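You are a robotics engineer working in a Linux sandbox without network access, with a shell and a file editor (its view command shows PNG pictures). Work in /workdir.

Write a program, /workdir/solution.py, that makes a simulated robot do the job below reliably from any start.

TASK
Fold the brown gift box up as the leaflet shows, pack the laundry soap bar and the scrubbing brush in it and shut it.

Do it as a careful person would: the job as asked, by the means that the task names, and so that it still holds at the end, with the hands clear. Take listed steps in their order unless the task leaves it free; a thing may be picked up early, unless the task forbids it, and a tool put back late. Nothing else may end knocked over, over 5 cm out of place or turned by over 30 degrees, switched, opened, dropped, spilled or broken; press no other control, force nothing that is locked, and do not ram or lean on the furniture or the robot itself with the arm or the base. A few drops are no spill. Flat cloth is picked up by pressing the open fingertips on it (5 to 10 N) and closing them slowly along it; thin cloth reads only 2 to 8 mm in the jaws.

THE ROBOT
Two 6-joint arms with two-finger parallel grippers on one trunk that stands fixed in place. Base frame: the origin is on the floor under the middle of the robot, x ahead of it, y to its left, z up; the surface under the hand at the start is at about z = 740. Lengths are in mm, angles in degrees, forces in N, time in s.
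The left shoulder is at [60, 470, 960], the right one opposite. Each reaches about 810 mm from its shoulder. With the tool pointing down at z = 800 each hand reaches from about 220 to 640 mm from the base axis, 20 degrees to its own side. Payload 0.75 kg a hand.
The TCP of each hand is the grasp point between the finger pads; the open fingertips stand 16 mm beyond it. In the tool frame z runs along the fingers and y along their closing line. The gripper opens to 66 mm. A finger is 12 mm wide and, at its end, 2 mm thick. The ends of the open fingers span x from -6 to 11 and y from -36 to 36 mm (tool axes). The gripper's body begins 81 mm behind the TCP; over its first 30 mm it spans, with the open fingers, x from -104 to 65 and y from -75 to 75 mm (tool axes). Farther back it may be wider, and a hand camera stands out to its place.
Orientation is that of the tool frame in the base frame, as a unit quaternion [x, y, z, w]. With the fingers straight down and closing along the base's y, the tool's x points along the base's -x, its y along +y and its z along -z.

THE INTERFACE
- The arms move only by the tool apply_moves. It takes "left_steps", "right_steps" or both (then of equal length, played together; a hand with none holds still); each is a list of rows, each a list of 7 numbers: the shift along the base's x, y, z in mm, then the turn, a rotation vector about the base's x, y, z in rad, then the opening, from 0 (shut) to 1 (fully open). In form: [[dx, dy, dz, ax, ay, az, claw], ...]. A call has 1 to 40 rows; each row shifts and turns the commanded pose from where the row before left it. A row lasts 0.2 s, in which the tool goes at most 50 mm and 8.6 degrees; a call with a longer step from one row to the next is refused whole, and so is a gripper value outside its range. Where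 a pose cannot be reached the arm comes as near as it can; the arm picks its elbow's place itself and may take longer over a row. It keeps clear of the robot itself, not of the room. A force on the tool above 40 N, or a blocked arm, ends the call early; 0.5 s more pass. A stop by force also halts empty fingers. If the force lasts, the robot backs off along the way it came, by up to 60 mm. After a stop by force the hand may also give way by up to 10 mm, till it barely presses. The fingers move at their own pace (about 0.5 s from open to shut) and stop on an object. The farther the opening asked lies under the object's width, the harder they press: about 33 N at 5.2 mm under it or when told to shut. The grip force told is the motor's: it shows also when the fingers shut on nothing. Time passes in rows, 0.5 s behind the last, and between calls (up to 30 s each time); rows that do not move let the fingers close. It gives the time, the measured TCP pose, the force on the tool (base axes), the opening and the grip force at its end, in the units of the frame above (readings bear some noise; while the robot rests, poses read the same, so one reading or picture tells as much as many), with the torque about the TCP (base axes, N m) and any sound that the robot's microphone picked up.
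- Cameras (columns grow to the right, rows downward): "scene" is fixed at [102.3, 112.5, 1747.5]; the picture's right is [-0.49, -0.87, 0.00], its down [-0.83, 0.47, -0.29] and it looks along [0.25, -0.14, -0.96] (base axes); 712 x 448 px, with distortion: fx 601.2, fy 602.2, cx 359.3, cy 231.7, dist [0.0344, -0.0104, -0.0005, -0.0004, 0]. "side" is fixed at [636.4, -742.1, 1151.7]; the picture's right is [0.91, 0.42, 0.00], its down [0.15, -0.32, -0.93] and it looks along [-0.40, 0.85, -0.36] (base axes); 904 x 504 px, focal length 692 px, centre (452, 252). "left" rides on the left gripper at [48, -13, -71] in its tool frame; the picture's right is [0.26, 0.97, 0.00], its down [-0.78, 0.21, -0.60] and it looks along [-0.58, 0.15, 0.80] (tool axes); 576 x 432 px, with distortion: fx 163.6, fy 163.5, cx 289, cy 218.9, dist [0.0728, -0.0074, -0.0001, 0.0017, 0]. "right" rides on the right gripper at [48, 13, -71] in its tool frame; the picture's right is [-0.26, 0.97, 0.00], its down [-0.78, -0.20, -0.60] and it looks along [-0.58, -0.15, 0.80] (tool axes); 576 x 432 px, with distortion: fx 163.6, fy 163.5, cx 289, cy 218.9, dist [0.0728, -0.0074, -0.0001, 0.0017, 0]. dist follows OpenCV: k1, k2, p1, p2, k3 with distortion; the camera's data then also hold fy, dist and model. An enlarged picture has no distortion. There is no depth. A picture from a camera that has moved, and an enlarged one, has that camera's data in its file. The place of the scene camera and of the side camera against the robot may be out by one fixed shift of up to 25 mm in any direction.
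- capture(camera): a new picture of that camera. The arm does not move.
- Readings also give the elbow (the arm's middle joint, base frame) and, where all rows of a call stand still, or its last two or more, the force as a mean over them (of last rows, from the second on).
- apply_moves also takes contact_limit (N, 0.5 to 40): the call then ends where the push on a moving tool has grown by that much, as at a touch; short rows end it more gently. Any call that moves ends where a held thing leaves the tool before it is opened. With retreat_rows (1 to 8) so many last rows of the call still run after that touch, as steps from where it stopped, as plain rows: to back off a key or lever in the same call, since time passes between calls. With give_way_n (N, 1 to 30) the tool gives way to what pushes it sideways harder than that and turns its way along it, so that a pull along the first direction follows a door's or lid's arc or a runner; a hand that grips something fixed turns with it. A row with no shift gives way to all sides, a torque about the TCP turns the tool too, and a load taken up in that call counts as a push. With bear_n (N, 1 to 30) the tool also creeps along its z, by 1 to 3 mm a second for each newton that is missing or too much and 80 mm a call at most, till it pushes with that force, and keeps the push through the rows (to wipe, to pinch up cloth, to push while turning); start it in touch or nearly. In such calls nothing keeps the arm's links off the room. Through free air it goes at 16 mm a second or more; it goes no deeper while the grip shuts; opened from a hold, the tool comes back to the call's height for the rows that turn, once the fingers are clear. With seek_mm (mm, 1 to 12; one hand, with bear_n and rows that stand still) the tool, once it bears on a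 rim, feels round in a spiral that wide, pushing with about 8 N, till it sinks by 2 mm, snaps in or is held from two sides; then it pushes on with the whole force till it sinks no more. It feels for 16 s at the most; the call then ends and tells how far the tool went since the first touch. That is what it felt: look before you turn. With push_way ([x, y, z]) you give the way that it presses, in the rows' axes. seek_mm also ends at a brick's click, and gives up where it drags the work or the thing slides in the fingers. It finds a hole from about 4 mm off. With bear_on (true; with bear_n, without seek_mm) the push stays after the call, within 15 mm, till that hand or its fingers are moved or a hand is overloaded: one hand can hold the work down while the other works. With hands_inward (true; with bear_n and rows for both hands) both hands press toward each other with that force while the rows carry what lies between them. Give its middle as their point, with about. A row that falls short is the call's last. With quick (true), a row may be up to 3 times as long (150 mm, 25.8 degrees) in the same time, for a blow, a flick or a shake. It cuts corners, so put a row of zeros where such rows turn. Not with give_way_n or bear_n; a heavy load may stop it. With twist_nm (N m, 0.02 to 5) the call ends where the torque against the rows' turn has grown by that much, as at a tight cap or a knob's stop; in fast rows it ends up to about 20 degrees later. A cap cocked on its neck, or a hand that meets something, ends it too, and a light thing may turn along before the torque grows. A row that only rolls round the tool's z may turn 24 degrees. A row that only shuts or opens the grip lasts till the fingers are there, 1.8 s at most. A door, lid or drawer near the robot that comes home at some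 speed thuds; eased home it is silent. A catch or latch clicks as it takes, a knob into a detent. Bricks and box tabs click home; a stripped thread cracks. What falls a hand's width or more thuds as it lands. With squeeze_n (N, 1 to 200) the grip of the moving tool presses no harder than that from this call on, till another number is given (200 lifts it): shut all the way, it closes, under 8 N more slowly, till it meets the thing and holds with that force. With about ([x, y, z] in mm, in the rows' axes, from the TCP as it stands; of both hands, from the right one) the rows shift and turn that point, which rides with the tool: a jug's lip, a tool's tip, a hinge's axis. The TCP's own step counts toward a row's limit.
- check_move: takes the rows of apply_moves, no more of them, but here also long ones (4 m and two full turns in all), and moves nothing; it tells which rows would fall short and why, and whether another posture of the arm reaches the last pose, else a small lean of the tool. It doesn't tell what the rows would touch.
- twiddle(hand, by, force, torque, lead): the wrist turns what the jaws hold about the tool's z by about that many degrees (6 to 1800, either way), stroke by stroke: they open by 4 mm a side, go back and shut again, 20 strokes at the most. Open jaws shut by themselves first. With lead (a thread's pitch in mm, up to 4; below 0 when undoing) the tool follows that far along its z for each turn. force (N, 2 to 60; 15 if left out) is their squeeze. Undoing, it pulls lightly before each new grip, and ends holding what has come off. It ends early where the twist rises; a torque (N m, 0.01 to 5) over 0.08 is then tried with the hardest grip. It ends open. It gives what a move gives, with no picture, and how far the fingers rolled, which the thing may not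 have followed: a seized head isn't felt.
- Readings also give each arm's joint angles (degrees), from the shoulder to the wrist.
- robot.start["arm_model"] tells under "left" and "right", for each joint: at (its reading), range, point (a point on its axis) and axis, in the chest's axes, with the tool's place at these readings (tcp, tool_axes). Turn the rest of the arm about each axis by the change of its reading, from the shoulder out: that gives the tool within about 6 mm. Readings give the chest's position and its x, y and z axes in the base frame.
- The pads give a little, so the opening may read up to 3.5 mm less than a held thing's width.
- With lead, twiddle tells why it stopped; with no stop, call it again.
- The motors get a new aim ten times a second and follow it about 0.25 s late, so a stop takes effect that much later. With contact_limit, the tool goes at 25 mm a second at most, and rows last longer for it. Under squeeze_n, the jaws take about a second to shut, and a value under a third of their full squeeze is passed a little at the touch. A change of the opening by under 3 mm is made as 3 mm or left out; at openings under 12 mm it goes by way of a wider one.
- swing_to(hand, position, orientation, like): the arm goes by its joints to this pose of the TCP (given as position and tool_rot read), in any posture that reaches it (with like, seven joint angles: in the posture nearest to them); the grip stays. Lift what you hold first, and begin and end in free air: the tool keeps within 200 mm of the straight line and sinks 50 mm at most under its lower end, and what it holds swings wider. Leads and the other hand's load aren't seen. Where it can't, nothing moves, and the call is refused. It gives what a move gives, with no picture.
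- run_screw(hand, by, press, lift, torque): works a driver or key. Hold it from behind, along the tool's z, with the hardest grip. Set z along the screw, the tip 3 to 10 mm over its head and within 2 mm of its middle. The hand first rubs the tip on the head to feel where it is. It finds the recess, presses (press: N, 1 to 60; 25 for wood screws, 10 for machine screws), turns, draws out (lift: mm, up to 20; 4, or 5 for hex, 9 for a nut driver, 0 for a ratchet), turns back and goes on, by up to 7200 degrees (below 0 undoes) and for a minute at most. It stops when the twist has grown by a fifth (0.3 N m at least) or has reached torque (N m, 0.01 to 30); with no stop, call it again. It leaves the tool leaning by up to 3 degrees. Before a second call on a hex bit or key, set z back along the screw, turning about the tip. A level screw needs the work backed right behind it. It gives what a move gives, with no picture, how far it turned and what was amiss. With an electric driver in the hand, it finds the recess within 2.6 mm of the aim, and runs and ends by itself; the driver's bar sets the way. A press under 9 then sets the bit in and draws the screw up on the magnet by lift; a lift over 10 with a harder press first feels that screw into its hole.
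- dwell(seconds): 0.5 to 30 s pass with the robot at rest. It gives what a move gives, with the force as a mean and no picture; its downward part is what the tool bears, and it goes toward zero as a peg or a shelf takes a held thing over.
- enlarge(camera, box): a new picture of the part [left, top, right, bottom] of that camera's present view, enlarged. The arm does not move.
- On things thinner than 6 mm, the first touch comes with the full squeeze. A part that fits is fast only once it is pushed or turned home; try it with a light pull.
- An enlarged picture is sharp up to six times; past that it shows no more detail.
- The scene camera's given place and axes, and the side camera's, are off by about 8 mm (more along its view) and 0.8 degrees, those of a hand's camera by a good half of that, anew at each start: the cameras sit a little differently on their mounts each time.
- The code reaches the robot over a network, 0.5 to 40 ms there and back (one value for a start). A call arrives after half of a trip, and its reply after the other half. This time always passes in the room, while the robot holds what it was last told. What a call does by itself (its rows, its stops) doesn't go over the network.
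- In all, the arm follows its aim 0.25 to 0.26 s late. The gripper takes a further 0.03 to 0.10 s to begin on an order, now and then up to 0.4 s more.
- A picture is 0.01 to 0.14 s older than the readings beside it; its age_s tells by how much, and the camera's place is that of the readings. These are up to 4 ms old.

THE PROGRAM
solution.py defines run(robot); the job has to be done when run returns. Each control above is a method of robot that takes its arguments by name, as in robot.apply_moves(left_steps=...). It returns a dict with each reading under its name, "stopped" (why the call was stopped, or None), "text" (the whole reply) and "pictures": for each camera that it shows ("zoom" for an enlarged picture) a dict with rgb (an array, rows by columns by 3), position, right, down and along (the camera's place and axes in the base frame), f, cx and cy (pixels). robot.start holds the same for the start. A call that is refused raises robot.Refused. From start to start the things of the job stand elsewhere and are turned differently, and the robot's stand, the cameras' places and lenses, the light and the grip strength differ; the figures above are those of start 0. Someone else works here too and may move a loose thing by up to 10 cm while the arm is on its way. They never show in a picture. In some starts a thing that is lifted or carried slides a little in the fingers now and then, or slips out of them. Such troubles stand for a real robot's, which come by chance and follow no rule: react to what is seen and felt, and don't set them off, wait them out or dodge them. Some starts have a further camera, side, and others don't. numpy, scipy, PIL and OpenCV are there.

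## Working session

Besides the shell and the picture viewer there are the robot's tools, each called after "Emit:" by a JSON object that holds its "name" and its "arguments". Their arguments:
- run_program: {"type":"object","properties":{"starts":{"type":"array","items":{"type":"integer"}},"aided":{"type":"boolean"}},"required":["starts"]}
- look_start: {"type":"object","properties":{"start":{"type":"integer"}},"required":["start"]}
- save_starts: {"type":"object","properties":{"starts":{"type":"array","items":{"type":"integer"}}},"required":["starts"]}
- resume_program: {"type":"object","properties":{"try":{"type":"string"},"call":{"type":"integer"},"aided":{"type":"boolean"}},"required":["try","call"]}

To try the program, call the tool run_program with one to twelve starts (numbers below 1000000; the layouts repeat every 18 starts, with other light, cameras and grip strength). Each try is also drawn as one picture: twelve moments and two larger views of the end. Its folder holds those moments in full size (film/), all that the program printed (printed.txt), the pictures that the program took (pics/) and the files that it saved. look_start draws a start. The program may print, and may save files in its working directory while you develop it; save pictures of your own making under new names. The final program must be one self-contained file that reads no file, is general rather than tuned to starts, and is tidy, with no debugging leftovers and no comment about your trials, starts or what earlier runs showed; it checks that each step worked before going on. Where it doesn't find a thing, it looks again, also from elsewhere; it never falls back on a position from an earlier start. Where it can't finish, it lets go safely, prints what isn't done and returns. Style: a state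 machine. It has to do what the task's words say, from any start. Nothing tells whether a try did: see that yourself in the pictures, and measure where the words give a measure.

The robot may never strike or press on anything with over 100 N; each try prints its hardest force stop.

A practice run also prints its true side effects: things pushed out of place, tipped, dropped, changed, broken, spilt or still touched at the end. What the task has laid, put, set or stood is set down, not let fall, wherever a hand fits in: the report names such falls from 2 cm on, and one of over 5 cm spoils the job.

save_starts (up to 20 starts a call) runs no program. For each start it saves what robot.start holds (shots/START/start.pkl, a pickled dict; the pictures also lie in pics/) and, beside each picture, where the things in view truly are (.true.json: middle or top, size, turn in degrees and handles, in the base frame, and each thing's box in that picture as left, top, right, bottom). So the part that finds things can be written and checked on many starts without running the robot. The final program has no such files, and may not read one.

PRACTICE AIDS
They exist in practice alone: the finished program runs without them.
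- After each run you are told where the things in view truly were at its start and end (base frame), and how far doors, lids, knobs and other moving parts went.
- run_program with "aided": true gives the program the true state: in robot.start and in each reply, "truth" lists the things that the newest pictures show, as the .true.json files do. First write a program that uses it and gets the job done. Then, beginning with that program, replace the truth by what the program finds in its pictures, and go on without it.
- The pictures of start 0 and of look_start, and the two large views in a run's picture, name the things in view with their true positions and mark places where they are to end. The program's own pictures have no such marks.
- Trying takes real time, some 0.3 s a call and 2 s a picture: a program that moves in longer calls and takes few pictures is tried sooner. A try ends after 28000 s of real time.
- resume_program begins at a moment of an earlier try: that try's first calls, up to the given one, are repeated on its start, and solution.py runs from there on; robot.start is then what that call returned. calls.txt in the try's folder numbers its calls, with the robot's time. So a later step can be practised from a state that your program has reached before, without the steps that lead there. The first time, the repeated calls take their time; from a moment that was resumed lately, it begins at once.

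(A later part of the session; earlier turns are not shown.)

```bash
cd /workdir && sed -n 1,330p src/m5_skills.py
```

```text
# ---------------------------------------------------------------- the steps of folding

ANCHOR_PRESS = 22.0
SIDEWAYS = (-34, -22, -10, 0, 10, 22, 34)


@dataclass
class Hinge:
    """A crease that lies on the table, with the length of board beyond it."""
    out: np.ndarray
    at: float
    length: float

    @property
    def along(self):
        return np.cross(Z, self.out)

    @property
    def axis(self):
        return np.cross(self.out, Z)

    def radial(self, angle):
        return self.out * cosd(angle) + Z * sind(angle)

    def point(self, angle, radius, offset):
        return self.out * self.at + self.along * offset + Z * BOARD / 2 + self.radial(angle) * radius

    def facing(self, finger, lean, sideways):
        """The tool's orientation with that finger's pad facing the crease, leaning back from it and sideways."""
        return turn(self.out, sideways) @ tool_axes(-self.out * sind(lean) - Z * cosd(lean), self.out * finger)


def hinge_of(name):
    return Hinge(PANELS[name].out, PANELS[name].at, PANELS[name].length)


def edge_of(name, angles):
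    """The middle of a panel's outer edge."""
    panel = PANELS[name]
    return panel_frames(angles)[name](panel.out * (panel.at + panel.length))


def grid(xs, ys):
    return [np.array([x, y, BOARD]) for x in xs for y in ys]


class Step:
    """Something that one hand does to the box, mostly while the other hand pins the blank to the table."""
    touched = ()
    anchors = None
    push = 5.0
    result = {}

    def surcharge(self, hand, way, world):
        """What a way costs beyond its own poses."""
        return 0.0

    def approach(self, plan, world):
        """The poses from which the hands begin."""
        goals = {plan.hand: plan.way.keys[0].seen_from(world.box)}
        if plan.anchor:
            goals[OTHER[plan.hand]] = plan.anchor.keys[0].seen_from(world.box)
        return goals

    def look(self, job, plan):
        job.glance([OTHER[plan.hand] if plan.anchor else plan.hand])

    def anchor_cost(self, way, spots):
        """An anchor off the line of the push lets the blank swing round."""
        torque = self.push * abs(spots @ self.hinge.along - way.style.offset) / 1000
        return np.where(torque < 0.75, (torque / 0.45) ** 2, np.inf)

    def pin(self, job, plan, preload):
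        """Presses the other hand's shut fingers on the blank, braced against the coming push. Returns the box's place."""
        hand, box = OTHER[plan.hand], job.world.box
        job.rig.press_on(hand, plan.anchor.keys[-1].seen_from(box), box.rot @ preload - ANCHOR_PRESS * Z)
        return job.glance([plan.hand], slid=3.0)

    def unpin(self, job, plan):
        job.rig.lift_off(OTHER[plan.hand], HOVER - 20)


@dataclass
class Grip:
    """How the working finger stands to a crease."""
    finger: int
    offset: float
    rot: np.ndarray
    lean: float = 0.0
    top: float = 0.0


class Nick(Step):
    """Bends a flat panel for the first time, so that its edge stays off the table.

    One finger presses on the board behind the crease, the other pinches the panel's edge, and the hand tips over.
    """
    BEND = 33.0
    FIRST_LEAN = 6.0
    PRESS = 27.0
    SQUEEZE = 14.0

    def __init__(self, name, angles, offsets):
        self.name, self.hinge, self.touched = name, hinge_of(name), [name, PANELS[name].parent]
        self.result = {name: 12.0}
        hinge, ways = self.hinge, []
        for offset, finger, sideways in itertools.product(offsets, (1, -1), SIDEWAYS):
            grip = Grip(finger, offset, hinge.facing(finger, self.FIRST_LEAN, sideways))
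            landed = tip_at(hinge.point(0, (hinge.length + JAW) / 2 + 0.7, offset) - Z * BOARD / 2, grip.rot, JAW, finger)
            level = swung(landed, finger, hinge.axis, self.FIRST_LEAN - 2.5)
            bent = [swung(level, -finger, hinge.axis, a) for a in (self.BEND / 2, self.BEND)]
            ways.append(Way((sideways / 22) ** 2 + abs(offset) / 200, [landed.shifted(Z * HOVER), landed, *bent], grip))
        self.work = Choice(ways, [(1, angles), (3, {**angles, name: self.BEND})], self.touched)

    def surcharge(self, hand, way, world):
        """The outer finger needs the table under it."""
        return 0.0 if world.edge.inverse()(world.box(way.keys[1].tip(way.style.finger)))[0] > 15 else np.inf

    def perform(self, job, plan):
        rig, hand, finger = job.rig, plan.hand, plan.way.style.finger
        box = job.world.box
        axis, inward = box.rot @ self.hinge.axis, -box.rot @ self.hinge.out
        landing = plan.way.keys[1].seen_from(box)
        for _ in range(3):
            rig.press_on(hand, landing, -20 * Z)
            self.level(job, plan, axis)
            rig.push(hand, inward * 4)
            rig.go(hand, rig.aim[hand].opened(0), stuck=True, squeeze_n=self.SQUEEZE)
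            pinch = rig.pose(hand)
            job.note(f"pinched {pinch.width:.1f}")
            if not self.hinge.length - 20 < pinch.width < self.hinge.length - 1:
                break
            # The inner finger stands on the panel itself; the outer one has found the edge.
            self.let_go(rig, hand, finger)
            landing = tip_at(pinch.tip(finger) - inward * 3.5, turn(axis, -2) @ pinch.rot, JAW, finger)
        else:
            raise Trouble(f"no pinch across the crease of the {self.name}")
        for bend in (6, 7, 7, 7, 6):
            if rig.pose(hand).width < self.hinge.length - 8:
                break
            pinch = swung(rig.aim[hand].opened(rig.pose(hand).width), -finger, axis, bend)
            rig.go(hand, rig.sprung(hand, pinch, -0.6 * Z * (self.PRESS + rig.effort(hand)[2])).opened(0), angle=2.5, stuck=True)
            job.note(f"bent {rig.pose(hand).width:.1f}")
        self.let_go(rig, hand, finger)
        rig.go(hand, rig.aim[hand].shifted(Z * 45), step=25)

    def let_go(self, rig, hand, finger):
        """Eases the grip and the press, and opens fully only when the inner finger is off the board."""
        here = rig.pose(hand)
        eased = tip_at(here.tip(-finger), here.rot, min(JAW, here.width + 5), -finger)
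        rig.go(hand, eased, eased.shifted(Z * 12), step=14, squeeze_n=200)
        rig.go(hand, tip_at(here.tip(-finger) + Z * 14, here.rot, JAW, -finger))

    def level(self, job, plan, axis):
        """Tips the pressing hand until the inner finger bears the load and the outer one just clears the table."""
        rig, hand, finger = job.rig, plan.hand, plan.way.style.finger
        floor = None
        for _ in range(18):
            press = -rig.effort(hand)[2]
            balance = np.clip(rig.moment(hand) @ axis / max(press, 10) / (JAW / 2000), -1, 1)
            outer = rig.pose(hand).tip(finger)[2]
            if balance > -0.25:
                floor = outer
            job.note(f"level out {outer:.2f} bal {balance:.2f}")
            if floor is None:
                stride = -1.2
            elif balance > -0.65:
                stride = 1.2 if balance > 0.5 else 0.5
            elif outer - floor > 0.6:
                stride = 0.2 - (outer - floor)
            else:
                return
            tipped = swung(rig.aim[hand], finger * balance, axis, stride)
            rig.go(hand, rig.sprung(hand, tipped, Z * 0.5 * (press - self.PRESS)), stuck=True)
        raise Trouble("the fingers did not come level")


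class Fold(Step):
    """Gets a finger under a panel's raised edge and bends it over, so far that it stands when it has sprung back."""
    OPENING = 30.0
    TOE_IN = 6.0
    DEPTH = 11.0
    push = 7.0

    def __init__(self, name, angles, offsets, spots, top=165.0, press=29.0):
        self.name, self.top, self.press = name, top, press
        self.result = {name: 0.57 * top - 7.5}
        self.result.update({ear: -35.0 for ear in EARS if PANELS[ear].parent == name})
        self.hinge, self.touched = self.crease(angles)
        self.start = np.clip(np.degrees(np.arcsin(self.edge_height(angles) / self.hinge.length)), 4, 70)
        bends, ways = np.linspace(45, top, 4), []
        for offset, finger, lean, sideways in itertools.product(offsets, (1, -1), (16, 24, 32), SIDEWAYS):
            grip = Grip(finger, offset, self.hinge.facing(finger, lean, sideways), lean)
            outside = self.on_arc(grip, self.start).shifted(self.hinge.out * 20)
            keys = [outside.shifted(Z * HOVER), outside, *(self.on_arc(grip, a) for a in bends)]
            ways.append(Way((sideways / 34) ** 2 + ((lean - 24) / 14) ** 2, keys, grip))
        stages = [{**angles, name: a} for a in bends]
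        self.work = Choice(ways, [(1, angles), *enumerate(stages, 2)], self.touched)
        self.anchors = Choice(anchor_ways(lying(spots, angles)), [(1, stage) for stage in stages[1:]])

    def crease(self, angles):
        return hinge_of(self.name), [self.name]

    def edge_height(self, angles):
        return min(edge_of(self.name, angles)[2], self.hinge.length)

    def on_arc(self, grip, angle):
        """While the panel is low its edge rests on the pad; then the fingertip bears on its face."""
        slope = max(90 - grip.lean - self.TOE_IN, angle)
        edge = self.hinge.point(angle, self.hinge.length, grip.offset)
        depth = min(self.DEPTH, (edge[2] - 4) / sind(slope)) if angle < 90 else self.DEPTH
        return tip_at(edge - self.hinge.radial(slope) * depth, grip.rot, self.OPENING, grip.finger)

    def force_at(self, angle):
        """Across the panel to bend it, and toward the crease to keep the hold while the panel is low."""
        return self.hinge.radial(angle + 90) * 300 / self.hinge.length - self.hinge.radial(angle) * np.interp(angle, (15, 80), (7, 0))

    def sweep(self, job, plan, angles):
        box = job.world.box
        path = [(self.on_arc(plan.way.style, a).seen_from(box), box.rot @ self.force_at(a)) for a in angles]
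        job.rig.follow(plan.hand, path, most=6, note=job.note)

    def perform(self, job, plan):
        rig, hand = job.rig, plan.hand
        box = self.pin(job, plan, self.hinge.out * 4)
        rig.go(hand, plan.way.keys[1].seen_from(box), step=25)
        rig.go(hand, self.on_arc(plan.way.style, self.start).shifted(self.hinge.out * 11).seen_from(box))
        rig.settle(hand, within=1.2)
        rig.go(hand, self.on_arc(plan.way.style, self.start).shifted(-self.hinge.out * 2).seen_from(box), step=7)
        reach = min(self.top, 150)
        self.sweep(job, plan, [self.start + 4, *np.linspace(self.start + 16, reach, int((reach - self.start) / 26) + 2)])
        if self.press:
            for share in (0.6, 0.85, 1, 1):
                rig.hold_force(hand, box.rot @ self.hinge.radial(self.top + 85) * self.press * share, tries=1)
                job.note("press")
        back = [self.on_arc(plan.way.style, a).seen_from(box) for a in np.linspace(reach, self.result[self.name] - 9, 4)]
        rig.go(hand, *back, back[-1].shifted(Z * 45 + box.rot @ self.hinge.out * 15), step=20)
        self.unpin(job, plan)


class StandSide(Fold):
    """Pushes a side upright again. Tucking its ears leaves it leaning outward."""
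    push = 3.0

    def __init__(self, name, angles, spots):
        super().__init__(name, angles, (-30, 0, 30), spots, top=94.0, press=0.0)
        self.result = {name: 85.0}


class RaiseFront(Fold):
    """Lifts the front wall, with the wall top and the inner wall on it, until it stands against the sides."""

    def __init__(self, angles):
        spots = grid((-55, -25, 0, 25, 55), (-10, 20, 45))
        super().__init__("front wall", angles, (-20, 0, 20), spots, top=92.0, press=0.0)

    def crease(self, angles):
        reach = np.linalg.norm(edge_of("inner wall", angles)[1:] + (76.5, 0))
        return Hinge(-Y, 76.5, reach), ROLL

    def edge_height(self, angles):
        return min(edge_of("inner wall", angles)[2], self.hinge.length)


@functools.cache
def ear_frame(name, angle, side_angle):
    return panel_frames({PANELS[name].parent: side_angle, name: angle})[name]


class TuckEar(Step):
    """Sweeps an ear round until it nearly lies against its side, so that it stays turned in.

    A push on the ear's top edge tips the side over, so the finger leans such that its tip pushes, low down.
    """
    RADIUS = 45.0
    HEIGHT = 18.0
    TOP = 55.8
    LAST = 172.0

    def __init__(self, name, angles):
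        side = PANELS[name].parent
        self.name, self.touched, self.result = name, [name, side], {name: 88.0, side: 72.0}
        self.up, self.away, self.side_angle = PANELS[side].out, PANELS[name].out, angles[side]
        self.start, ways = angles[name] - 17, []
        normals = np.array([ear_frame(name, a, 88.0).rot[:, 2] for a in (5, 55)])
        inside = ear_frame(name, min(0, angles[name]), self.side_angle).inverse()
        for (lean, rot), finger in itertools.product(tool_turns((10, 19, 28), 30, 20), (1, -1)):
            low = (FINGER_EDGES * (1, finger, 1) @ rot.T @ normals.T).max() < 0.04 or self.start > 30
            for tilt in (0, 20, 36) if low and finger * rot[:, 1] @ normals[0] < -0.6 else ():
                grip = Grip(finger, 0.0, rot, tilt)
                first, *rest = (self.on_arc(grip, a) for a in (self.start, 45, 90, 130, self.LAST))
                if min(inside(first.tip(-finger) - rot[:, 2] * above)[2] for above in (0, 38)) > 12:
                    cost = (lean / 26) ** 2 + tilt / 90 + (70 - self.yielded(grip)) / 20
                    ways.append(Way(cost, [first.shifted(Z * 75), first, *rest], grip))
        self.work = Choice(ways, [(key, {**angles, side: 80}) for key in range(1, 6)], self.touched)
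        spots = lying(grid(-self.up[0] * np.array([0, 25, 50]), (-105, -50, -25, 0, 25, 50, 105)), angles)
        self.anchors = Choice(anchor_ways(spots), [(1, angles), (1, {**angles, name: 90})])

    def tool_at(self, grip, angle):
        """The hand leans outward at first, and may tilt inward as the ear comes round."""
        return turn(np.cross(self.up, Z), np.interp(angle, (60, 150), (0, grip.lean))) @ grip.rot

    def yielded(self, grip):
        """The angle to which the side gives way in the end, until only the fingertip bears on the ear."""
        edges = FINGER_EDGES * (1, grip.finger, 1) @ self.tool_at(grip, self.LAST).T
        return float(np.clip(np.round(np.degrees(np.arctan2(edges[:, 2], edges @ self.up)).min() - 2), 48, 68))

    def frame(self, grip, angle):
        side_angle = np.interp(angle, (0, 70, 110, 150), (self.side_angle, 89, 84, self.yielded(grip)))
        return ear_frame(self.name, angle, side_angle)

    def on_arc(self, grip, angle):
        """The pose in which the finger just touches the ear at this angle."""
        frame, tool, height = self.frame(grip, angle), self.tool_at(grip, angle), self.HEIGHT
        rot = (frame.rot.T @ tool) * (1, grip.finger, 1)
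        tips, edges = FINGER_CORNERS @ rot.T, FINGER_EDGES @ rot.T
        tops = tips + edges * ((self.TOP - height - tips @ self.up) / (edges @ self.up))[:, None]
        tip = self.up * (91.5 + height) + self.away * (73.2 + self.RADIUS) - Z * max(tips[:, 2].max(), tops[:, 2].max())
        return tip_at(frame(tip), tool, np.interp(angle, (0, 60, 115, 150), (JAW, 40, 36, 14)), grip.finger)

    def anchor_cost(self, way, spots):
        return (np.linalg.norm(spots - self.up * 91.5 - self.away * 73.2, axis=1) / 220) ** 2 + (abs(spots[:, 1]) > 76)

    def perform(self, job, plan):
        rig, hand, grip = job.rig, plan.hand, plan.way.style
        box = self.pin(job, plan, np.zeros(3))
        rig.go(hand, plan.way.keys[1].seen_from(box), step=25)
        rig.settle(hand, within=3, tries=1)
```

```bash
cd /workdir && sed -n 330,610p src/m5_skills.py
```

```text
        rig.settle(hand, within=3, tries=1)
        angles = np.linspace(self.start, self.LAST, int((self.LAST - self.start) / 28) + 2)[1:]
        path = [(self.on_arc(grip, a).seen_from(box), box.rot @ self.frame(grip, a).rot[:, 2] * 3) for a in (*angles, self.LAST)]
        rig.follow(hand, path, most=4, note=job.note)
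        back = [self.on_arc(grip, a).seen_from(box) for a in (140, 115, 95)]
        rig.go(hand, *back, back[-1].shifted(Z * 65), step=20)
        self.unpin(job, plan)


RIDGE = np.array([0.0, -71.0, 61.0])
FRONT = [*ROLL, *EARS[:2]]


def ridge_ways(leans, most_across):
    """Shut fingers that press on the top of the front wall, with their breadth across it."""
    ways = anchor_ways([RIDGE + X * x for x in (-72, -50, -25, 0, 25, 50, 72)], leans, 30, 30)
    return [way for way in ways if abs(way.keys[1].rot[1, 0]) > 0.55 and abs(way.keys[1].rot[1, 2]) < sind(most_across)]


class PressTabs(Step):
    """Presses the rolled wall down and rocks it a little, so that its tabs click into their slots."""
    name = "tabs"
    touched = FRONT
    result = {"front wall": 90.0, "wall top": 90.0, "inner wall": 90.0, "tabs": 1}
    PRESS = 24.0

    def __init__(self, angles):
        self.work = Choice(ridge_ways((0, 14, 27, 38), 24), [(1, angles)], self.touched)

    def rock(self, job, hand):
        for push in (-5, 10, -10, 10, -5):
            job.rig.push(hand, job.world.box.rot @ Y * push)
        job.note("rocked")
        job.rig.lift_off(hand, HOVER - 20)

    def check(self, job):
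        if "click" not in job.rig.heard:
            raise Trouble("the tabs did not click")

    def perform(self, job, plan):
        job.rig.press_on(plan.hand, plan.way.keys[1].seen_from(job.world.box), -self.PRESS * Z)
        self.rock(job, plan.hand)
        self.check(job)


class RollOver(Step):
    """Rolls the inner wall over the front ears and pinches it to the front wall, while the other hand presses it home."""
    # The leading fingertip's y and z, the tool's lean and opening, and the push along y and z.
    OVER = [(-135, 80, 25, 30, 1, 0), (-110, 95, 25, 30, 3, 0), (-80, 100, 25, 30, 4, 0), (-62, 98, 22, 34, 4, -1),
            (-45, 89, 15, 42, 2, -3), (-33, 76, 8, 52, 0, -4), (-27, 60, 3, 60, 0, -6)]
    AGAIN = [(-76, 72, 32, 66, 0, 0), (-52, 79, 32, 66, 3, 0), (-34, 81, 30, 66, 4, 0), (-20, 77, 24, 66, 4, 0),
             (-17, 63, 12, 64, 3, -3)]
    DOWN = [(-27, 47, 0, 60, -1, -6), (-30, 35, 0, 58, -3, -5), (-37, 25, 0, 50, -4, -4), (-46, 17, 0, 42, -5, -2),
            (-54, 14, 0, 34, -6, 0)]
    name = "inner wall"
    touched = FRONT
    push = 8.0
    pinched = {"front wall": 90.0, "wall top": 70.0, "inner wall": 110.0}
    result = PressTabs.result

    def __init__(self, angles):
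        self.hinge, rolled = hinge_of("front wall"), {**angles, **self.pinched}
        if angles["wall top"] + angles["inner wall"] > 70:
            self.path = np.array(self.AGAIN + self.DOWN, float)
        else:
            self.path = np.array(self.OVER + self.DOWN, float)
            leaning = self.hinge.length * (self.hinge.radial(min(angles["front wall"], 90)) - Z)
            self.path[:2, :2] += np.outer((1, 0.67), leaning[1:])
        ways = []
        for offset, finger, sideways in itertools.product((-52, -30, 30, 52), (1, -1), SIDEWAYS[1:-1]):
            grip = Grip(finger, offset, None, sideways)
            keys = [self.at(grip, *self.path[row, :4]) for row in (0, 2, -6, -3, -1)]
            ways.append(Way((sideways / 26) ** 2, [keys[0].shifted(Z * 65), *keys], grip))
        self.work = Choice(ways, [(1, angles), (4, rolled), (5, rolled)], self.touched)
        spots = lying(grid((-55, -25, 0, 25, 55), (20, 45, 100, 120)), angles)
        self.anchors = Choice(anchor_ways(spots), [(1, {**angles, "front wall": 90.0}), (1, rolled)])
        self.tabs = PressTabs(rolled)

    def at(self, grip, y, z, lean, width):
        return tip_at(np.array([grip.offset, y, z]), self.hinge.facing(grip.finger, lean, grip.lean), width, -grip.finger)

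    def anchor_cost(self, way, spots):
        return super().anchor_cost(way, spots) + 0.5 * (spots[:, 1] > 76)

    def presser(self, hand, way, world):
        """The cost and the way of the other hand's press on the ridge beside the pinch."""
        pinch = self.at(way.style, -68, 12, 0, 20).seen_from(world.box)
        mine = arm_balls(hand, pinch.tcp + np.outer((0, 70), Z), np.array([pinch.rot] * 2), np.array([20, 60]))
        numbers, costs, balls = self.tabs.work.within_reach(OTHER[hand], world)
        costs = np.append(costs + crowding(arm_gap(mine, balls).min(1)), np.inf)
        return costs.min(), self.tabs.work.ways[numbers[costs.argmin()]] if costs.min() < np.inf else None

    def surcharge(self, hand, way, world):
        return self.presser(hand, way, world)[0] / 2

    def perform(self, job, plan):
        rig, hand, other, grip = job.rig, plan.hand, OTHER[plan.hand], plan.way.style
        press = self.presser(hand, plan.way, job.world)[1]
        box = self.pin(job, plan, -Y * 3)
        rig.go(hand, plan.way.keys[1].seen_from(box), step=25)
        rig.settle(hand, within=3, tries=1)
        path = [(self.at(grip, *row[:4]).seen_from(box), box.rot @ (0, *row[4:])) for row in self.path[1:]]
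        rig.follow(hand, path, most=6, note=job.note)
        rig.go(hand, rig.sprung(hand, self.at(grip, -60, 14, 0, 18).seen_from(box), box.rot @ (0, -4, 2)).opened(0), step=12)
        for force in ((-7, 5), (-3, 2), (-11, 6), (-4, 2), (-13, 7)):
            rig.hold_force(hand, box.rot @ (0, *force), tries=1, within=0)
            job.note(f"pinch {rig.pose(hand).width:.1f}")
            if rig.pose(hand).width < 10:
                break
        rig.hold_force(hand, -4 * Z, tries=1)
        self.unpin(job, plan)
        job.expect(self.pinched)
        travel(rig, job.world, {other: press.keys[0].seen_from(box)}, busy=hand)
        rig.settle(other, within=3, tries=1)
        box = job.glance([other], slid=3.0)
        rig.press_on(other, press.keys[1].seen_from(box), -self.tabs.PRESS * Z)
        job.note("pressed")
        here = rig.pose(hand)
        rig.go(hand, *[rig.aim[hand].opened(here.width + 5)] * 2, stuck=True)
        job.note("eased")
        rig.go(hand, here.opened(26))
        self.tabs.rock(job, other)
        wide = tip_at(here.tip(grip.finger) + box.rot @ (0, -9, 3), here.rot, 30 if "click" in rig.heard else 60, grip.finger)
        rig.go(hand, wide, wide.shifted(Z * 75), step=16)
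        self.tabs.check(job)


class RaiseBack(Step):
    """Takes a standing wing between the fingers, and draws the lid and the back wall up by it."""
    name = "back wall"
    touched = WINGS
    result = {"back wall": 32.0, "lid": 0.0}
    TOP, RELEASE = 86.0, 46.0

    def __init__(self, angles):
        self.angles, self.start, ways = angles, max(0.0, angles["back wall"]), []
        turns = np.linspace(self.start, self.TOP, 4)
        for side, finger, inward, first, last in itertools.product((-1, 1), (1, -1), (-6, 2, 10), (-30, -10, 10, 30), (30, 36, 42)):
            grip = Grip(finger, side, turn(Y, -side * inward) @ tool_axes(-Z, X * finger), first, last)
            keys = [self.at(grip, a, 34) for a in turns]
            cost = ((inward - 4) / 14) ** 2 + (first + 30) / 120 + (42 - last) / 30
            ways.append(Way(cost, [keys[0].shifted(Z * 65), *keys, self.clear(grip)], grip))
        stages = [self.stage(a) for a in turns]
        self.work = Choice(ways, enumerate(stages, 1), self.touched)
        spots = grid((-55, -30, 0, 30, 55), (-38, -12, 14))
        self.anchors = Choice(anchor_ways(spots, (0, 12, 22, 32), rolls=30), [(0, self.stage(self.RELEASE)), (1, stages[-1])])

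    def stage(self, angle):
        """The lid's crease gives a little, so that the hand never pulls the boards straight."""
        return {**self.angles, "back wall": angle, "lid": self.angles["lid"] + 6 * (angle - self.start) / (self.TOP - self.start)}

    def at(self, grip, angle, width):
        """The hand leans less than the wing turns; the wing pivots between the fingertips."""
        wing = panel_frames(self.stage(angle))[WINGS[grip.offset > 0]]
        rot = turn(X, np.interp(angle, (0, self.TOP), (grip.lean, grip.top))) @ grip.rot
        return tip_at(wing((grip.offset * 120, 190, BOARD / 2 + 2)), rot, width)

    def clear(self, grip):
        return self.at(grip, self.RELEASE, 30).shifted((0, -25, 40))

    def anchor_cost(self, way, spots):
        return (14 - spots[:, 1]) / 80

    def perform(self, job, plan):
        rig, hand, grip = job.rig, plan.hand, plan.way.style
        box = self.pin(job, plan, np.zeros(3))
        rig.go(hand, self.at(grip, self.start, 34).seen_from(box), step=25)
        rig.settle(hand, within=2, tries=1)
        rig.go(hand, *[rig.aim[hand].opened(0)] * 4)
        job.note(f"gripped {rig.pose(hand).width:.1f}")
        for part in (np.linspace(self.start, self.TOP, 10)[1:], np.linspace(self.TOP, self.RELEASE, 5)[1:]):
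            rig.go(hand, *(self.at(grip, a, 0).seen_from(box) for a in part), step=20)
            job.note(f"raised {rig.pose(hand).width:.1f}")
        here = rig.aim[hand].opened(30)
        rig.go(hand, here, here, self.clear(grip).seen_from(box), step=20)
        self.unpin(job, plan)


SHUT_CORNERS = np.vstack([FINGER_CORNERS, FINGER_CORNERS * (1, -1, 1)])
SHUT_EDGES = np.vstack([FINGER_EDGES, FINGER_EDGES * (1, -1, 1)])


def slant(rot, toward):
    """By how much the flank of the shut fingers that faces `toward` leans back from the upright."""
    edges = SHUT_EDGES @ rot.T
    return np.degrees(np.arctan2(-edges @ toward, edges[:, 2])).min()


def corner_at(point, rot, toward):
    """The pose in which that corner of the shut fingertips which lies farthest `toward` is at a point."""
    corners = SHUT_CORNERS @ rot.T
    reach = corners @ toward
    return tip_at(point - corners[reach > reach.max() - 0.7].mean(0), rot)


class ShutLid(Step):
    """One hand pushes the lid over. The other holds the front wall down, and then turns the flap in as it enters."""
    name = "lid"
    touched = ["lid", "lid flap"]
    result = {"back wall": 90.0, "lid": 90.0, "lid flap": 91.0}
    DEPTH = 26.0
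    UNPINNED = 141.0
    # The lid's direction, and the y and z of the fingertip that turns the flap in.
    ENTRY = [(154, -92, 92), (154, -56, 90), (160, -58, 83), (165, -61, 76), (165, -90, 82)]

    def __init__(self, angles):
        self.angles, self.hinge, ways = angles, hinge_of("back wall"), []
        self.start = angles["back wall"] + angles["lid"]
        turns = np.linspace(self.start, 180, 5)[1:]
        for offset, (lean, rot) in itertools.product((-50, 0, 50), tool_turns((0, 15, 26, 34, 42), 30, 30)):
            if slant(rot, -Y) > max(33 - self.start, -20):
                grip = Grip(0, offset, rot, slant(rot, -Y))
                outside = self.at(grip, self.start).shifted(Y * 22)
                keys = [outside.shifted(Z * 60), outside, *(self.at(grip, a) for a in turns)]
                ways.append(Way((lean / 45) ** 2 + abs(offset) / 150 + max(0, 45 - self.start - grip.lean) / 15, keys, grip))
        self.work = Choice(ways, [(1, angles), *enumerate(map(self.stage, turns), 2)], self.touched)
        holds = []
        for x, (lean, rot) in itertools.product((-52, -26, 0, 26, 52), tool_turns((28, 36, 44), 30, 30)):
            if slant(rot, Y) > 7:
                pose = corner_at(RIDGE + (x, -2, 0), rot, -Z)
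                holds.append(Way((lean / 45) ** 2, [pose.shifted(Z * 25 - rot[:, 2] * 50), pose], RIDGE + X * x))
        self.anchors = Choice(holds, [(key, self.stage(self.UNPINNED)) for key in (0, 1)], [*FRONT, "lid flap"])

    def stage(self, direction):
        """The creases when the lid points this way. The back wall comes upright before the lid bends much further."""
        upright = 100 + 1.6 * max(0, self.angles["lid"])
        back = np.interp(direction, (self.start, max(upright, self.start + 1)), (self.angles["back wall"], 90))
        return {**self.angles, "back wall": back, "lid": direction - back}

    def at(self, grip, direction):
        """At first the lid's edge rests on the flank of the fingers; then their tips bear on its face."""
        slope = max(90 - grip.lean, direction)
        edge = panel_frames(self.stage(direction))["lid"]((grip.offset, PANELS["lid flap"].at + BOARD / 2, 0))
        return corner_at(edge - self.hinge.radial(slope) * self.DEPTH, grip.rot, self.hinge.radial(slope + 90))

    def anchor_cost(self, way, spots):
        return abs(spots[:, 0]) / 150

    def perform(self, job, plan):
        rig, hand, other, grip = job.rig, plan.hand, OTHER[plan.hand], plan.way.style

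        def guide(y, z):
            return corner_at(np.array([plan.anchor.style[0], y, z]), plan.anchor.keys[1].rot, Y).seen_from(job.world.box)

        def pushing(direction):
            force = self.hinge.radial(direction + 90) * 2
            return rig.sprung(hand, self.at(grip, direction).seen_from(job.world.box), job.world.box.rot @ force)

        rig.press_on(other, plan.anchor.keys[1].seen_from(job.world.box), -18 * Z)
        box = job.glance([hand], slid=3.0)
        rig.go(hand, plan.way.keys[1].seen_from(box), step=25)
        rig.settle(hand, within=3, tries=1)
        for part in np.array_split(np.linspace(self.start, self.UNPINNED, 15), 3):
            rig.go(hand, *map(pushing, part), step=20)
            job.note("over")
        here = rig.pose(other).opened(0)
        rig.go(other, here, here.shifted(Z * 8), guide(*self.ENTRY[0][1:]), step=12)
        job.expect({name: self.stage(self.UNPINNED)[name] for name in ("back wall", "lid")})
        rig.settle(other, within=2, tries=1)
        box = job.glance([other], slid=3.0)
        for direction, y, z in self.ENTRY:
            rig.move({hand: [pushing(direction)], other: [guide(y, z)]}, step=10)
            job.note("entry")
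        rig.go(other, plan.anchor.keys[0].seen_from(box), step=25)
        rig.follow(hand, [(self.at(grip, a).seen_from(box), -Z * 4) for a in (172, 177, 180, 180)], most=6, note=job.note)
        if rig.pose(hand).tcp[2] - self.at(grip, 180).seen_from(box).tcp[2] > 11:
            raise Trouble("the lid does not go down")
        for press in (14, 22, 27):
            rig.hold_force(hand, -Z * press, tries=1)
            job.note("press")
        rig.lift_off(hand, HOVER - 20)


def lying(spots, angles):
    """Those spots that lie well within a panel that is flat on the table."""
    frames = panel_frames(angles)
    flat = [PANELS[name].outline for name, frame in frames.items() if frame.rot[2, 2] > cosd(4)]
    return [spot for spot in spots if any(cuboid_distance(spot[:2], o.min(0), o.max(0)) < -8 for o in flat)]
```

```bash
cd /workdir && cat src/m6_slide.py dev/harness.py dev/t6.py dev/dry.py dev/resume.py
```

```text
# ---------------------------------------------------------------- moving the box and the things

class Carry(Step):
    """Moves the box over the table by one of its standing walls."""
    name = "box"
    touched = [*SIDES, *ROLL]
    OPENING = 36.0
    LIFT = 6.0

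    def __init__(self, world, places):
        angles, ways = world.angles, []
        self.places = places
        motions = [world.box.inverse() @ on_table(place) for place in places[3::3]]
        walls = [side for side in SIDES if angles[side] > 65] + ["front wall"] * bool(angles["tabs"])
        for wall, offset, finger, lean, sideways in itertools.product(walls, (-38, 0, 38), (1, -1), (-10, 0, 10), SIDEWAYS):
            hinge = hinge_of(wall)
            point = hinge.point(angles[wall], 36, offset) + Y * 3.4 * (wall == "front wall")
            hold = tip_at(point, hinge.facing(finger, lean, sideways), self.OPENING)
            keys = [hold, *(hold.seen_from(motion) for motion in motions)]
            cost = (sideways / 30) ** 2 + (lean / 12) ** 2 + abs(offset) / 150
            ways.append(Way(cost, [keys[0].shifted(Z * 65), *keys, keys[-1].shifted(Z * 65)]))
        self.work = Choice(ways, [(1, angles)], self.touched)

    def perform(self, job, plan):
        rig, hand, hold = job.rig, plan.hand, plan.way.keys[1]
        rig.go(hand, hold.seen_from(job.world.box), step=25)
        rig.settle(hand, within=2, tries=1)
        rig.go(hand, *[rig.aim[hand].opened(0)] * 4)
        path = [hold.seen_from(on_table(place)).opened(0).shifted(Z * self.LIFT) for place in self.places]
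        job.expect_box(self.places[-1], doubt=25)
        rig.go(hand, *path, step=14, angle=4)
        rig.go(hand, path[-1].shifted(-Z * (self.LIFT - 2)))
        job.note("carried")
        here = rig.aim[hand].opened(self.OPENING)
        rig.go(hand, here, here, here.shifted(Z * 65), step=22)


class Drag(Step):
    """Slides the flat blank or a loose thing straight over the table, under one pressing fingertip."""
    PRESS = 14.0

    def __init__(self, name, world, spots, shift):
        self.name, self.touched, self.shift = name, [name], shift
        along = shift @ world.box.rot
        ways = [Way(way.cost, [*way.keys, *(key.shifted(along) for key in way.keys[::-1])], way.style)
                for way in anchor_ways(spots, (0, 15, 28, 38, 45))]
        self.work = Choice(ways, [(1, world.angles)])

    def surcharge(self, hand, way, world):
        """The finger needs the table under it."""
        ends = world.edge.inverse()(world.box(way.style) + np.outer((0, 1), self.shift))
        return 0.0 if ends[:, 0].min() > 30 else np.inf

    def perform(self, job, plan):
        rig, hand, extra = job.rig, plan.hand, -self.PRESS * Z
        rig.press_on(hand, plan.way.keys[1].seen_from(job.world.box), extra)
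        start, drag = rig.pose(hand).opened(0), unit(self.shift) * self.PRESS / 2
        if self.name == "box":
            job.expect_box(job.world.box.flat() + self.shift, doubt=15)
        else:
            job.world.things[self.name] = Frame(np.eye(3), self.shift) @ job.world.things[self.name]
        for share in np.linspace(0, 1, int(np.linalg.norm(self.shift) / 22) + 2)[1:]:
            pose = start.shifted(self.shift * share)
            rig.go(hand, rig.sprung(hand, pose, extra + drag), step=8)
            level = pose.shifted(Z * (rig.pose(hand).tcp - pose.tcp)[2])
            sideways = capped((extra + 0.4 * rig.lag_force(hand, level)) * (1, 1, 0), 6)
            extra = sideways + Z * (extra[2] - 0.5 * (self.PRESS + rig.effort(hand)[2]))
            job.note("drag")
        rig.lift_off(hand, HOVER - 20)


def line_of_places(start, goal, count):
    return start + np.outer(np.linspace(0, 1, count), [*(goal - start)[:2], wrap(goal[2] - start[2])])


def plan_move(world, goal):
    """A step that takes the box to the goal, or as far toward it as one hand can, with its plan; or None."""
    here, standing = world.box.flat(), max(world.angles[side] for side in SIDES) > 65
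    for share in (1, 0.7, 0.45, 0.25):
        places = line_of_places(here, line_of_places(here, goal, 21)[int(20 * share)], 13)
        if standing:
            step = Carry(world, places)
        else:
            spots = lying(grid((-50, 0, 50), (-105, -40, 0, 40, 105, 205)), world.angles)
            step = Drag("box", world, spots, (places[-1] - here) * (1, 1, 0))
        plan = best_plan(step, world, TRIFLING)
        if plan and plan.cost < BEARABLE + 2:
            return step, plan
    return None


def rim_points(angles):
    """Points along the edges of all panels, in the box frame."""
    points = []
    for name, frame in panel_frames(angles).items():
        corners = np.pad(PANELS[name].outline, ((0, 0), (0, 1)))
        for a, b in zip(corners, np.roll(corners, 1, 0)):
            points.extend(frame(np.linspace(a, b, int(np.linalg.norm(b - a) / 40) + 1, endpoint=False)))
    return np.array(points)


def room_at(world, rim, places):
    """How much room the box has round it at each of these places, and before it would tip off the table."""
    c, s = cosd(places[:, 2:]), sind(places[:, 2:])
    points = np.vstack([rim, rim.mean(0)])
    points = np.stack([places[:, :1] + c * points[:, 0] - s * points[:, 1], places[:, 1:2] + s * points[:, 0] + c * points[:, 1],
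                       TABLE_Z + points[:, 2] + 0 * c], -1)
    middles = np.stack([points[:, -1], np.pad(places[:, :2], ((0, 0), (0, 1)))], 1)
    return np.minimum(world.distance(points, berth=0).min(1), world.edge.inverse()(middles)[..., 0].min(1) - 45)


def choose_place(world, now, later):
    """The place to move the box to, so that one of the steps `now` and as many as may be of `later` can be done."""
    here, rim = world.box.flat(), rim_points(world.angles)
    least = min(12.0, room_at(world, rim, here[None])[0] - 1)
    turnable = max(world.angles[side] for side in SIDES) > 65

    def distance(places):
        return np.hypot(*(places - here).T[:2]) / 200 + abs(wrap(places[..., 2] - here[2])) / 60

    def burden(place, bound):
        there, total = replace(world, box=on_table(place)), distance(place)
        if total > bound or room_at(world, rim, line_of_places(here, place, 16)).min() < least:
            return np.inf
        if not any(plan_cost(step, there) < EASY for step in now):
            return np.inf
        for step, weight in later:
            total += weight * (plan_cost(step, there) - TRIFLING)
            if total > bound:
                return np.inf
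        return total if plan_move(world, place) else np.inf

    def best_of(places, best, bound):
        places = places[room_at(world, rim, places) > 20]
        for place in places[np.argsort(distance(places))]:
            if (total := burden(place, bound)) < bound:
                best, bound = place, total
        return best, bound

    if turnable:
        coarse = itertools.product(range(300, 620, 45), range(-300, 301, 60), range(0, 360, 18))
    else:
        coarse = itertools.product(range(260, 640, 20), range(-320, 321, 30), here[2:])
    nudges = np.array(list(itertools.product((-22, 0, 22), (-30, 0, 30), (-9, 0, 9) if turnable else (0,))), float)
    best, bound = best_of(np.vstack([list(coarse), here + 2 * nudges]), None, np.inf)
    if best is None:
        raise Trouble("no place on the table suits the next step")
    return best_of(best + nudges, best, bound)[0]


SLOTS = {"soap bar": np.array([33.0, 5.0, BOARD]), "brush": np.array([-33.0, 5.0, BOARD])}


@functools.cache
def grasps():
    """Ways to take a thing across its width, in its own frame. Two in a row differ by half a turn."""
    ways = []
    for along, across, half in itertools.product(range(-42, 43, 7), (-12, -6, 0, 6, 12), (0, 180)):
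        hold = tip_at(Z * 13, turn(Z, half) @ turn(X, across) @ turn(Y, along) @ tool_axes(-Z, Y), JAW)
        ways.append(Way((along / 35) ** 2 + (across / 12) ** 2, [hold.shifted(Z * 95), hold], len(ways) // 2))
    return Choice(ways, [])


def grasp_costs(name, hand, world, mind_box=True):
    """For each kind of grasp of a loose thing that this arm can reach, its cost and its way."""
    numbers, costs, balls = grasps().within_reach(hand, replace(world, box=world.things[name]), [name])
    if mind_box:
        costs = np.where((box_distance(world.box.inverse()(balls), world.angles) - ARM_RADII).min((1, 2)) > 3, costs, np.inf)
    return {grasps().ways[numbers[i]].style: (costs[i], grasps().ways[numbers[i]]) for i in np.argsort(-costs)}


def within_grasp(name, world):
    """Whether an arm could pick a loose thing up where it lies, if the box were out of the way."""
    return any(cost < 2.2 for hand in HANDS for cost, _ in grasp_costs(name, hand, world, mind_box=False).values())


def plan_fetch(name, world):
    """A step that drags a loose thing to where an arm can pick it up, with its plan."""
    thing, to_box = world.things[name], world.box.inverse()
    spots = [to_box(thing((x, 0, SIZES[name][2]))) for x in (0, -18, 18)]
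    others = replace(world, things={other: frame for other, frame in world.things.items() if other != name})
    rim = thing([(x, y, 40) for x in (-48, 0, 48) for y in (-20, 20)])
    for length, heading in itertools.product((60, 90, 120, 160, 200), range(0, 360, 20)):
        shift = turn(Z, heading) @ X * length
        swept = rim + np.linspace(0.15, 1, 7)[:, None, None] * shift
        room = np.minimum(others.distance(swept), box_distance(to_box(swept - Z * 38), world.angles))
        on_top = world.edge.inverse()(swept)[..., 0].min() > 20
        moved = replace(world, things={**world.things, name: Frame(thing.rot, thing.origin + shift)})
        if room.min() > 14 and room[-1].min() > 35 and on_top and within_grasp(name, moved):
            step = Drag(name, world, spots, shift)
            if plan := best_plan(step, world, TRIFLING):
                return step, plan
    raise Trouble(f"the {name} is out of reach")


class Pack(Step):
    """Picks a loose thing up across its width, and sets it down in the box."""
    SQUEEZE = 14.0

    def __init__(self, name, angles):
        self.name, self.touched, self.result = name, [name], {name: 1}
        slot = Frame(turn(Z, 90), SLOTS[name])
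        ways = [Way(0.0, [key.seen_from(slot).opened(SIZES[name][1] + 6) for key in way.keys], way.style) for way in grasps().ways]
        self.work = Choice(ways, [(1, angles)])
        self.known = {}

    def grasp(self, hand, way, world):
        key = hand, *world.box.flat()
            self.known[key] = grasp_costs(self.name, hand, world) if self.name in world.things else {}
        return self.known[key].get(way.style, (np.inf, None))

    def surcharge(self, hand, way, world):
        return self.grasp(hand, way, world)[0]

    def approach(self, plan, world):
        self.pick = self.grasp(plan.hand, plan.way, world)[1]
        return {plan.hand: self.pick.keys[0].seen_from(world.things[self.name])}

    def look(self, job, plan):
        job.spot(self.name, plan.hand)

    def check_hold(self, job, hand):
        if abs(job.rig.pose(hand).width - SIZES[self.name][1] + 1) > 7:
            raise Trouble(f"the {self.name} is not between the fingers")

    def perform(self, job, plan):
        rig, hand = job.rig, plan.hand
        above, hold = (key.seen_from(job.world.things[self.name]) for key in self.pick.keys)
        rig.go(hand, above, hold.shifted(Z * 32), step=25)
        rig.settle(hand, within=2, tries=1)
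        rig.go(hand, hold, step=12)
        if rig.pose(hand).tcp[2] - hold.tcp[2] > 7:
            raise Trouble(f"a finger has landed on the {self.name}")
        rig.go(hand, hold.opened(0), squeeze_n=self.SQUEEZE)
        job.note(f"gripped {rig.pose(hand).width:.1f}")
        self.check_hold(job, hand)
        del job.world.things[self.name]
        rig.go(hand, above.opened(0), step=20)
        self.check_hold(job, hand)
        travel(rig, job.world, {hand: plan.way.keys[0].seen_from(job.world.box).opened(0)}, laden=hand)
        box = job.glance([hand])
        self.check_hold(job, hand)
        rig.touch(hand, plan.way.keys[1].seen_from(box).opened(0))
        job.note(f"down {rig.pose(hand).width:.1f}")
        self.check_hold(job, hand)
        here = rig.pose(hand)
        here = here.opened(here.width + 8)
        rig.go(hand, here, here, squeeze_n=200)
        job.expect(self.result)
        rig.go(hand, here.shifted(Z * 95), step=22)


# ================= dev harness (real sight, truth only for printing) =================
import pickle, base64, time as _time
np.set_printoptions(precision=1, suppress=True, linewidth=200)
I = lambda v: ','.join(f'{x:.0f}' for x in v)
SHORT = {k: ''.join(w[0] for w in k.split()) for k in CREASES}
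SAVED = None

class DevRig(Rig):
    def __init__(s, robot):
        s.T = {}; s.fresh = set(); s.shots = []; s.log = []; s.aim = {}; s.calls = -1
        super().__init__(robot); s.take(robot.start)
    def take(s, r):
        for t in r.get('truth') or []: s.T[t['name'].replace('brown gift box ', '')] = t
        if r.get('truth'): s.fresh = {t['name'].replace('brown gift box ', '') for t in r['truth']}
        s.calls += 1
        if 'left_position' in r:
            for l in r['text'].split('\n'):
                if not l.startswith(('stop', 't:', 'left_', 'right_', 'chest', 'left joints allow', 'right joints allow')): print('   NOTE', l[:200])
        s.log.append(({h: (p.tcp, p.rot) for h, p in s.aim.items()}, {k: v for k, v in r.items() if k != 'pictures'}))
        return super().take(r)
    def true_box(s):
        b = s.T['brown gift box']; return on_table([*b['centre'][:2], b['yaw']])
    def true_angles(s): return {k: s.T[k]['now'] if k in s.T else 0.0 for k in CREASES}
    told = {}
    def brief(s, changes=False):
        if not s.T: return f"t={s.reply['t']:.0f} #{s.calls}"
        b = s.T['brown gift box']; old, s.told = s.told, s.true_angles()
        return f"t={s.reply['t']:.0f} #{s.calls} ({b['centre'][0]:.0f},{b['centre'][1]:.0f},{b['yaw']:.0f}{'^%d' % b['tilt'] if b['tilt'] else ''}) " + ' '.join(f"{SHORT[k]}={v:.{int(abs(v) < 9)}f}{'' if k in s.fresh else '?'}" for k, v in s.true_angles().items() if (abs(v - old.get(k, 0)) if changes else abs(v)) > 0.6) + s.items(changes)
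    lay = {}
    def items(s, changes):
        old, s.lay = s.lay, {k[-5:]: I([*v['centre'], v['yaw'], v['tilt']]) for k, v in s.T.items() if k in ('laundry soap bar', 'scrubbing brush')}
        return ''.join(f' {k}={v}' for k, v in s.lay.items() if v != old.get(k) or not changes)
    def zoom(s, c, X, half):
        p = s.cams[c]
        d = np.asarray(X, float) - p['position']; z = d @ p['along']
        u = p['cx'] + p['f'] * (d @ p['right']) / z; v = p['cy'] + p['f'] * (d @ p['down']) / z
        H, W = p['rgb'].shape[:2]; a = half * p['f'] / z; b = a * H / W
        u = np.clip(u, a, W - a); v = np.clip(v, b, H - b)
        s.enlarged(c, [max(0, u - a), max(0, v - b), min(W, u + a), min(H, v + b)])

class DevJob(Job):
    verbose = False; plan = None
    def __init__(s, robot):
        super().__init__(robot); s.rig = DevRig(robot); s.marks = {}; s.shots = []; s.pending = []
        s.rig.cams = dict(robot.start.get('pictures', {}))
        if SAVED:
            d = pickle.loads(base64.b64decode(SAVED)); P = lambda t: Pose(*t); F = lambda t: Frame(*t)
            s.sight.state, s.sight.cov = d['sight']; r = s.rig; r.calls = d['calls']; r.lead = d['lead']
            r.calibration = {h: s.sight.calibration(h) for h in HANDS}
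            r.aim = {h: P(d['aim'][h]) for h in HANDS}; r.sent = {h: P(d['sent'][h]) for h in HANDS}
            s.world = World(s.sight.box, F(d['edge']), F(d['leaflet']), {k: F(v) for k, v in d['things'].items()}, s.sight.angles)
            r.cams = {c: {**p, 'rgb': np.zeros(p['rgb'], np.uint8)} for c, p in d['cams'].items()}
            s.scene = View('scene', r.cams['scene']); s.scene.camera = s.sight.camera(s.scene); vars(s).update(d.get('more', {})); s.adopt()
    def state(s):
        r, w, U = s.rig, s.world, lambda o: tuple(vars(o).values())
        return dict(sight=(s.sight.state.copy(), s.sight.cov.copy()), calls=r.calls, lead=dict(r.lead), aim={h: U(r.aim[h]) for h in HANDS}, sent={h: U(r.sent[h]) for h in HANDS},
                    edge=U(w.edge), leaflet=U(w.leaflet), things={k: U(v) for k, v in w.things.items()}, cams={c: {**p, 'rgb': p['rgb'].shape} for c, p in r.cams.items() if c not in HANDS},
                    more={k: pickle.loads(pickle.dumps(getattr(s, k))) for k in ('done',) if hasattr(s, k)})
    def mark(s): s.marks[s.rig.calls] = s.state()
    def view(s, source, picture=None):
        picture = picture or s.rig.picture(source)
        ok, png = cv2.imencode('.png', picture['rgb'])
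        s.pending.append((source, {**picture, 'rgb': png}, {k: v for k, v in s.rig.reply.items() if k not in ('pictures', 'truth', 'text')}))
        s.before = (s.sight.state.copy(), s.sight.cov.copy())
        return super().view(source, picture)
    def seen(s, tag, doubtful=()):
        s.shots.append(dict(tag=tag, views=s.pending, before=s.before, after=s.sight.state.copy(), doubtful=list(doubtful), truth=dict(s.rig.T), calls=s.rig.calls)); s.pending = []
        if not s.rig.T: return ' '.join([I(s.sight.state[:3]), *[f'{SHORT[k]}={v:.0f}' for k, v in s.sight.angles.items() if abs(v) > 2]])
        d = s.sight.state[:3] - s.rig.true_box().flat(); d[2] = wrap(d[2]); T = s.rig.true_angles()
        return f'err {I(d)} ' + ' '.join(f'{SHORT[k]}{v - T[k]:+.0f}' for k, v in s.sight.angles.items() if abs(v - T[k]) > 2.5)
    def survey(s, **k):
        doubtful = list(s.doubtful)
        try: super().survey(**k)
        finally: print('   done', s.rig.brief(not s.verbose), '|', s.seen('survey', doubtful)); s.mark()
    def glance(s, hands, **k):
        try: return super().glance(hands, **k)
        finally:
            e = s.seen('glance')
            if s.verbose: print('   glance', e)
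    def note(s, tag):
        if not s.verbose: return
        rig, h = s.rig, s.plan.hand; inv = s.world.box.inverse()
        print("  ", tag, "tip", I(inv(rig.pose(h).tip(getattr(s.plan.way.style, 'finger', 0)))), 'F', I(inv.rot @ rig.effort(h)), 'A', I(inv.rot @ rig.effort(OTHER[h])), rig.brief(True))
    def carry_out(s, step, plan):
        s.plan = plan; k = plan.way.keys[1]
        print('==', type(step).__name__, step.name, plan.hand, f'cost {plan.cost:.1f}', *(['z', I(k.rot[:, 2] * 10), 'tip', I(k.tip()), *(['anchor', I(plan.anchor.style), I(plan.anchor.keys[1].rot[:, 2] * 10)] if plan.anchor else [])] if s.verbose else []))
        super().carry_out(step, plan)
    def move_box(s, goal):
        print('== Move to', I(goal), f'cpu {_time.process_time():.0f}'); super().move_box(np.array(goal, float))
    def spot(s, name, hand):
        try: super().spot(name, hand)
        finally:
            s.seen('spot'); t = [v for k, v in s.rig.T.items() if name in k]
            print('   spot', I(s.world.things[name].flat()) if name in s.world.things else None, 'true', *[I([*v['centre'], v['yaw']]) for v in t])
    def stage(s, stage, most=14):
        for _ in range(most):
            try:
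                if s.advance(stage): return
            except Trouble as e:
                print('   TROUBLE', str(e)[:90], s.rig.brief(True)); s.recover()
        raise Trouble('too many steps')
    def room(s):
        w = s.world; print('   edge', I(w.edge.flat()), 'leaflet', I(w.leaflet.flat()), *[f'{k} {I(v.flat())}' for k, v in w.things.items()])

def run(robot):
    job = DevJob(robot)
    try: main(job)
    except Exception:
        import traceback; print(traceback.format_exc()[-900:])
    finally:
        print('END', job.rig.brief()); print(' ' * 2600)
        for n, o in (('log', job.rig.log), ('shots', job.shots), ('marks', job.marks)): pickle.dump(o, open(n + '.pkl', 'wb'))

def main(job):
    job.verbose = True
    job.stage(back_steps, 5)
    job.stage(pack_steps, 7)
    job.stage(lid_steps, 3)
    job.rig.robot.dwell(seconds=5); job.survey()
    job.rig.zoom('side', job.world.box((0, 0, 30)), 170)
# usage: dry.py [layouts] : the planner's whole sequence, offline
from vt import *
I=lambda v:','.join(f'{x:.0f}' for x in v)
ROOMS=pickle.load(open('/workdir/dev/rooms.pkl','rb'))
ROOMS[13]['edge']=np.array([125,125,44.]); ROOMS[5]['edge']=np.array([290,0,0.])
def world_of(i):
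    r=ROOMS[i]; return World(on_table(r['box']),on_table(r['edge']),on_table(r['leaflet']),{k:on_table(v) for k,v in r['things'].items()},{**{k:0.0 for k in CREASES},'tabs':0,'soap bar':0,'brush':0})
def dry(w,stages=STAGES):
    out=[]
    for stage in stages:
        for n in range(16):
            steps=stage(w.angles)
            if not steps: break
            plans=[(p,s) for s in steps if (p:=best_plan(s,w)) and p.cost<BEARABLE]
            try:
                if plans:
                    p,s=min(plans,key=lambda x:x[0].cost); w.angles={**w.angles,**s.result}; out.append(f"{type(s).__name__[0]}{''.join(x[0] for x in s.name.split())}{p.cost:.0f}")
                    if stage is pack_steps: del w.things[s.name]
                elif stage is pack_steps and not any(within_grasp(s.name,w) for s in steps):
                    s,p=plan_fetch(steps[0].name,w); w.things[s.name]=Frame(np.eye(3),s.shift)@w.things[s.name]; out.append(f'Fetch({I(s.shift)}){p.cost:.0f}')
                else:
                    t=time.time(); goal=choose_place(w,steps,steps_ahead(stage,w.angles)); t=time.time()-t; legs=''
                    for _ in range(3):
                        m=plan_move(w,goal)
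                        if not m: legs+='!'; break
                        s,p=m; w.box=on_table(s.places[-1] if hasattr(s,'places') else w.box.flat()+s.shift); legs+=f'{type(s).__name__[0]}{p.cost:.0f}'
                        if np.allclose(w.box.flat()[:2],goal[:2],atol=1) and abs(wrap(w.box.flat()[2]-goal[2]))<1: break
                    out.append(f"[{I(goal)} {legs} {t:.0f}s]")
            except Trouble as e: return ' '.join(out)+f' FAIL {steps[0].name}: {e}'
    return ' '.join(out)
if __name__=='__main__':
    for i in map(int,sys.argv[1:]): print(i,I(ROOMS[i]['box']),dry(world_of(i)),flush=True)
# usage: resume.py RUN CALL -> dev/saved.py (put it after harness.py in the build)
import sys,glob,pickle,base64
m=pickle.load(open(glob.glob('/workdir/runs/'+sys.argv[1]+'*')[-1]+'/marks.pkl','rb'))
if len(sys.argv)<3: print(list(m)); sys.exit()
open('/workdir/dev/saved.py','w').write('\nSAVED = %r\n'%base64.b64encode(pickle.dumps(m[int(sys.argv[2])])))
```

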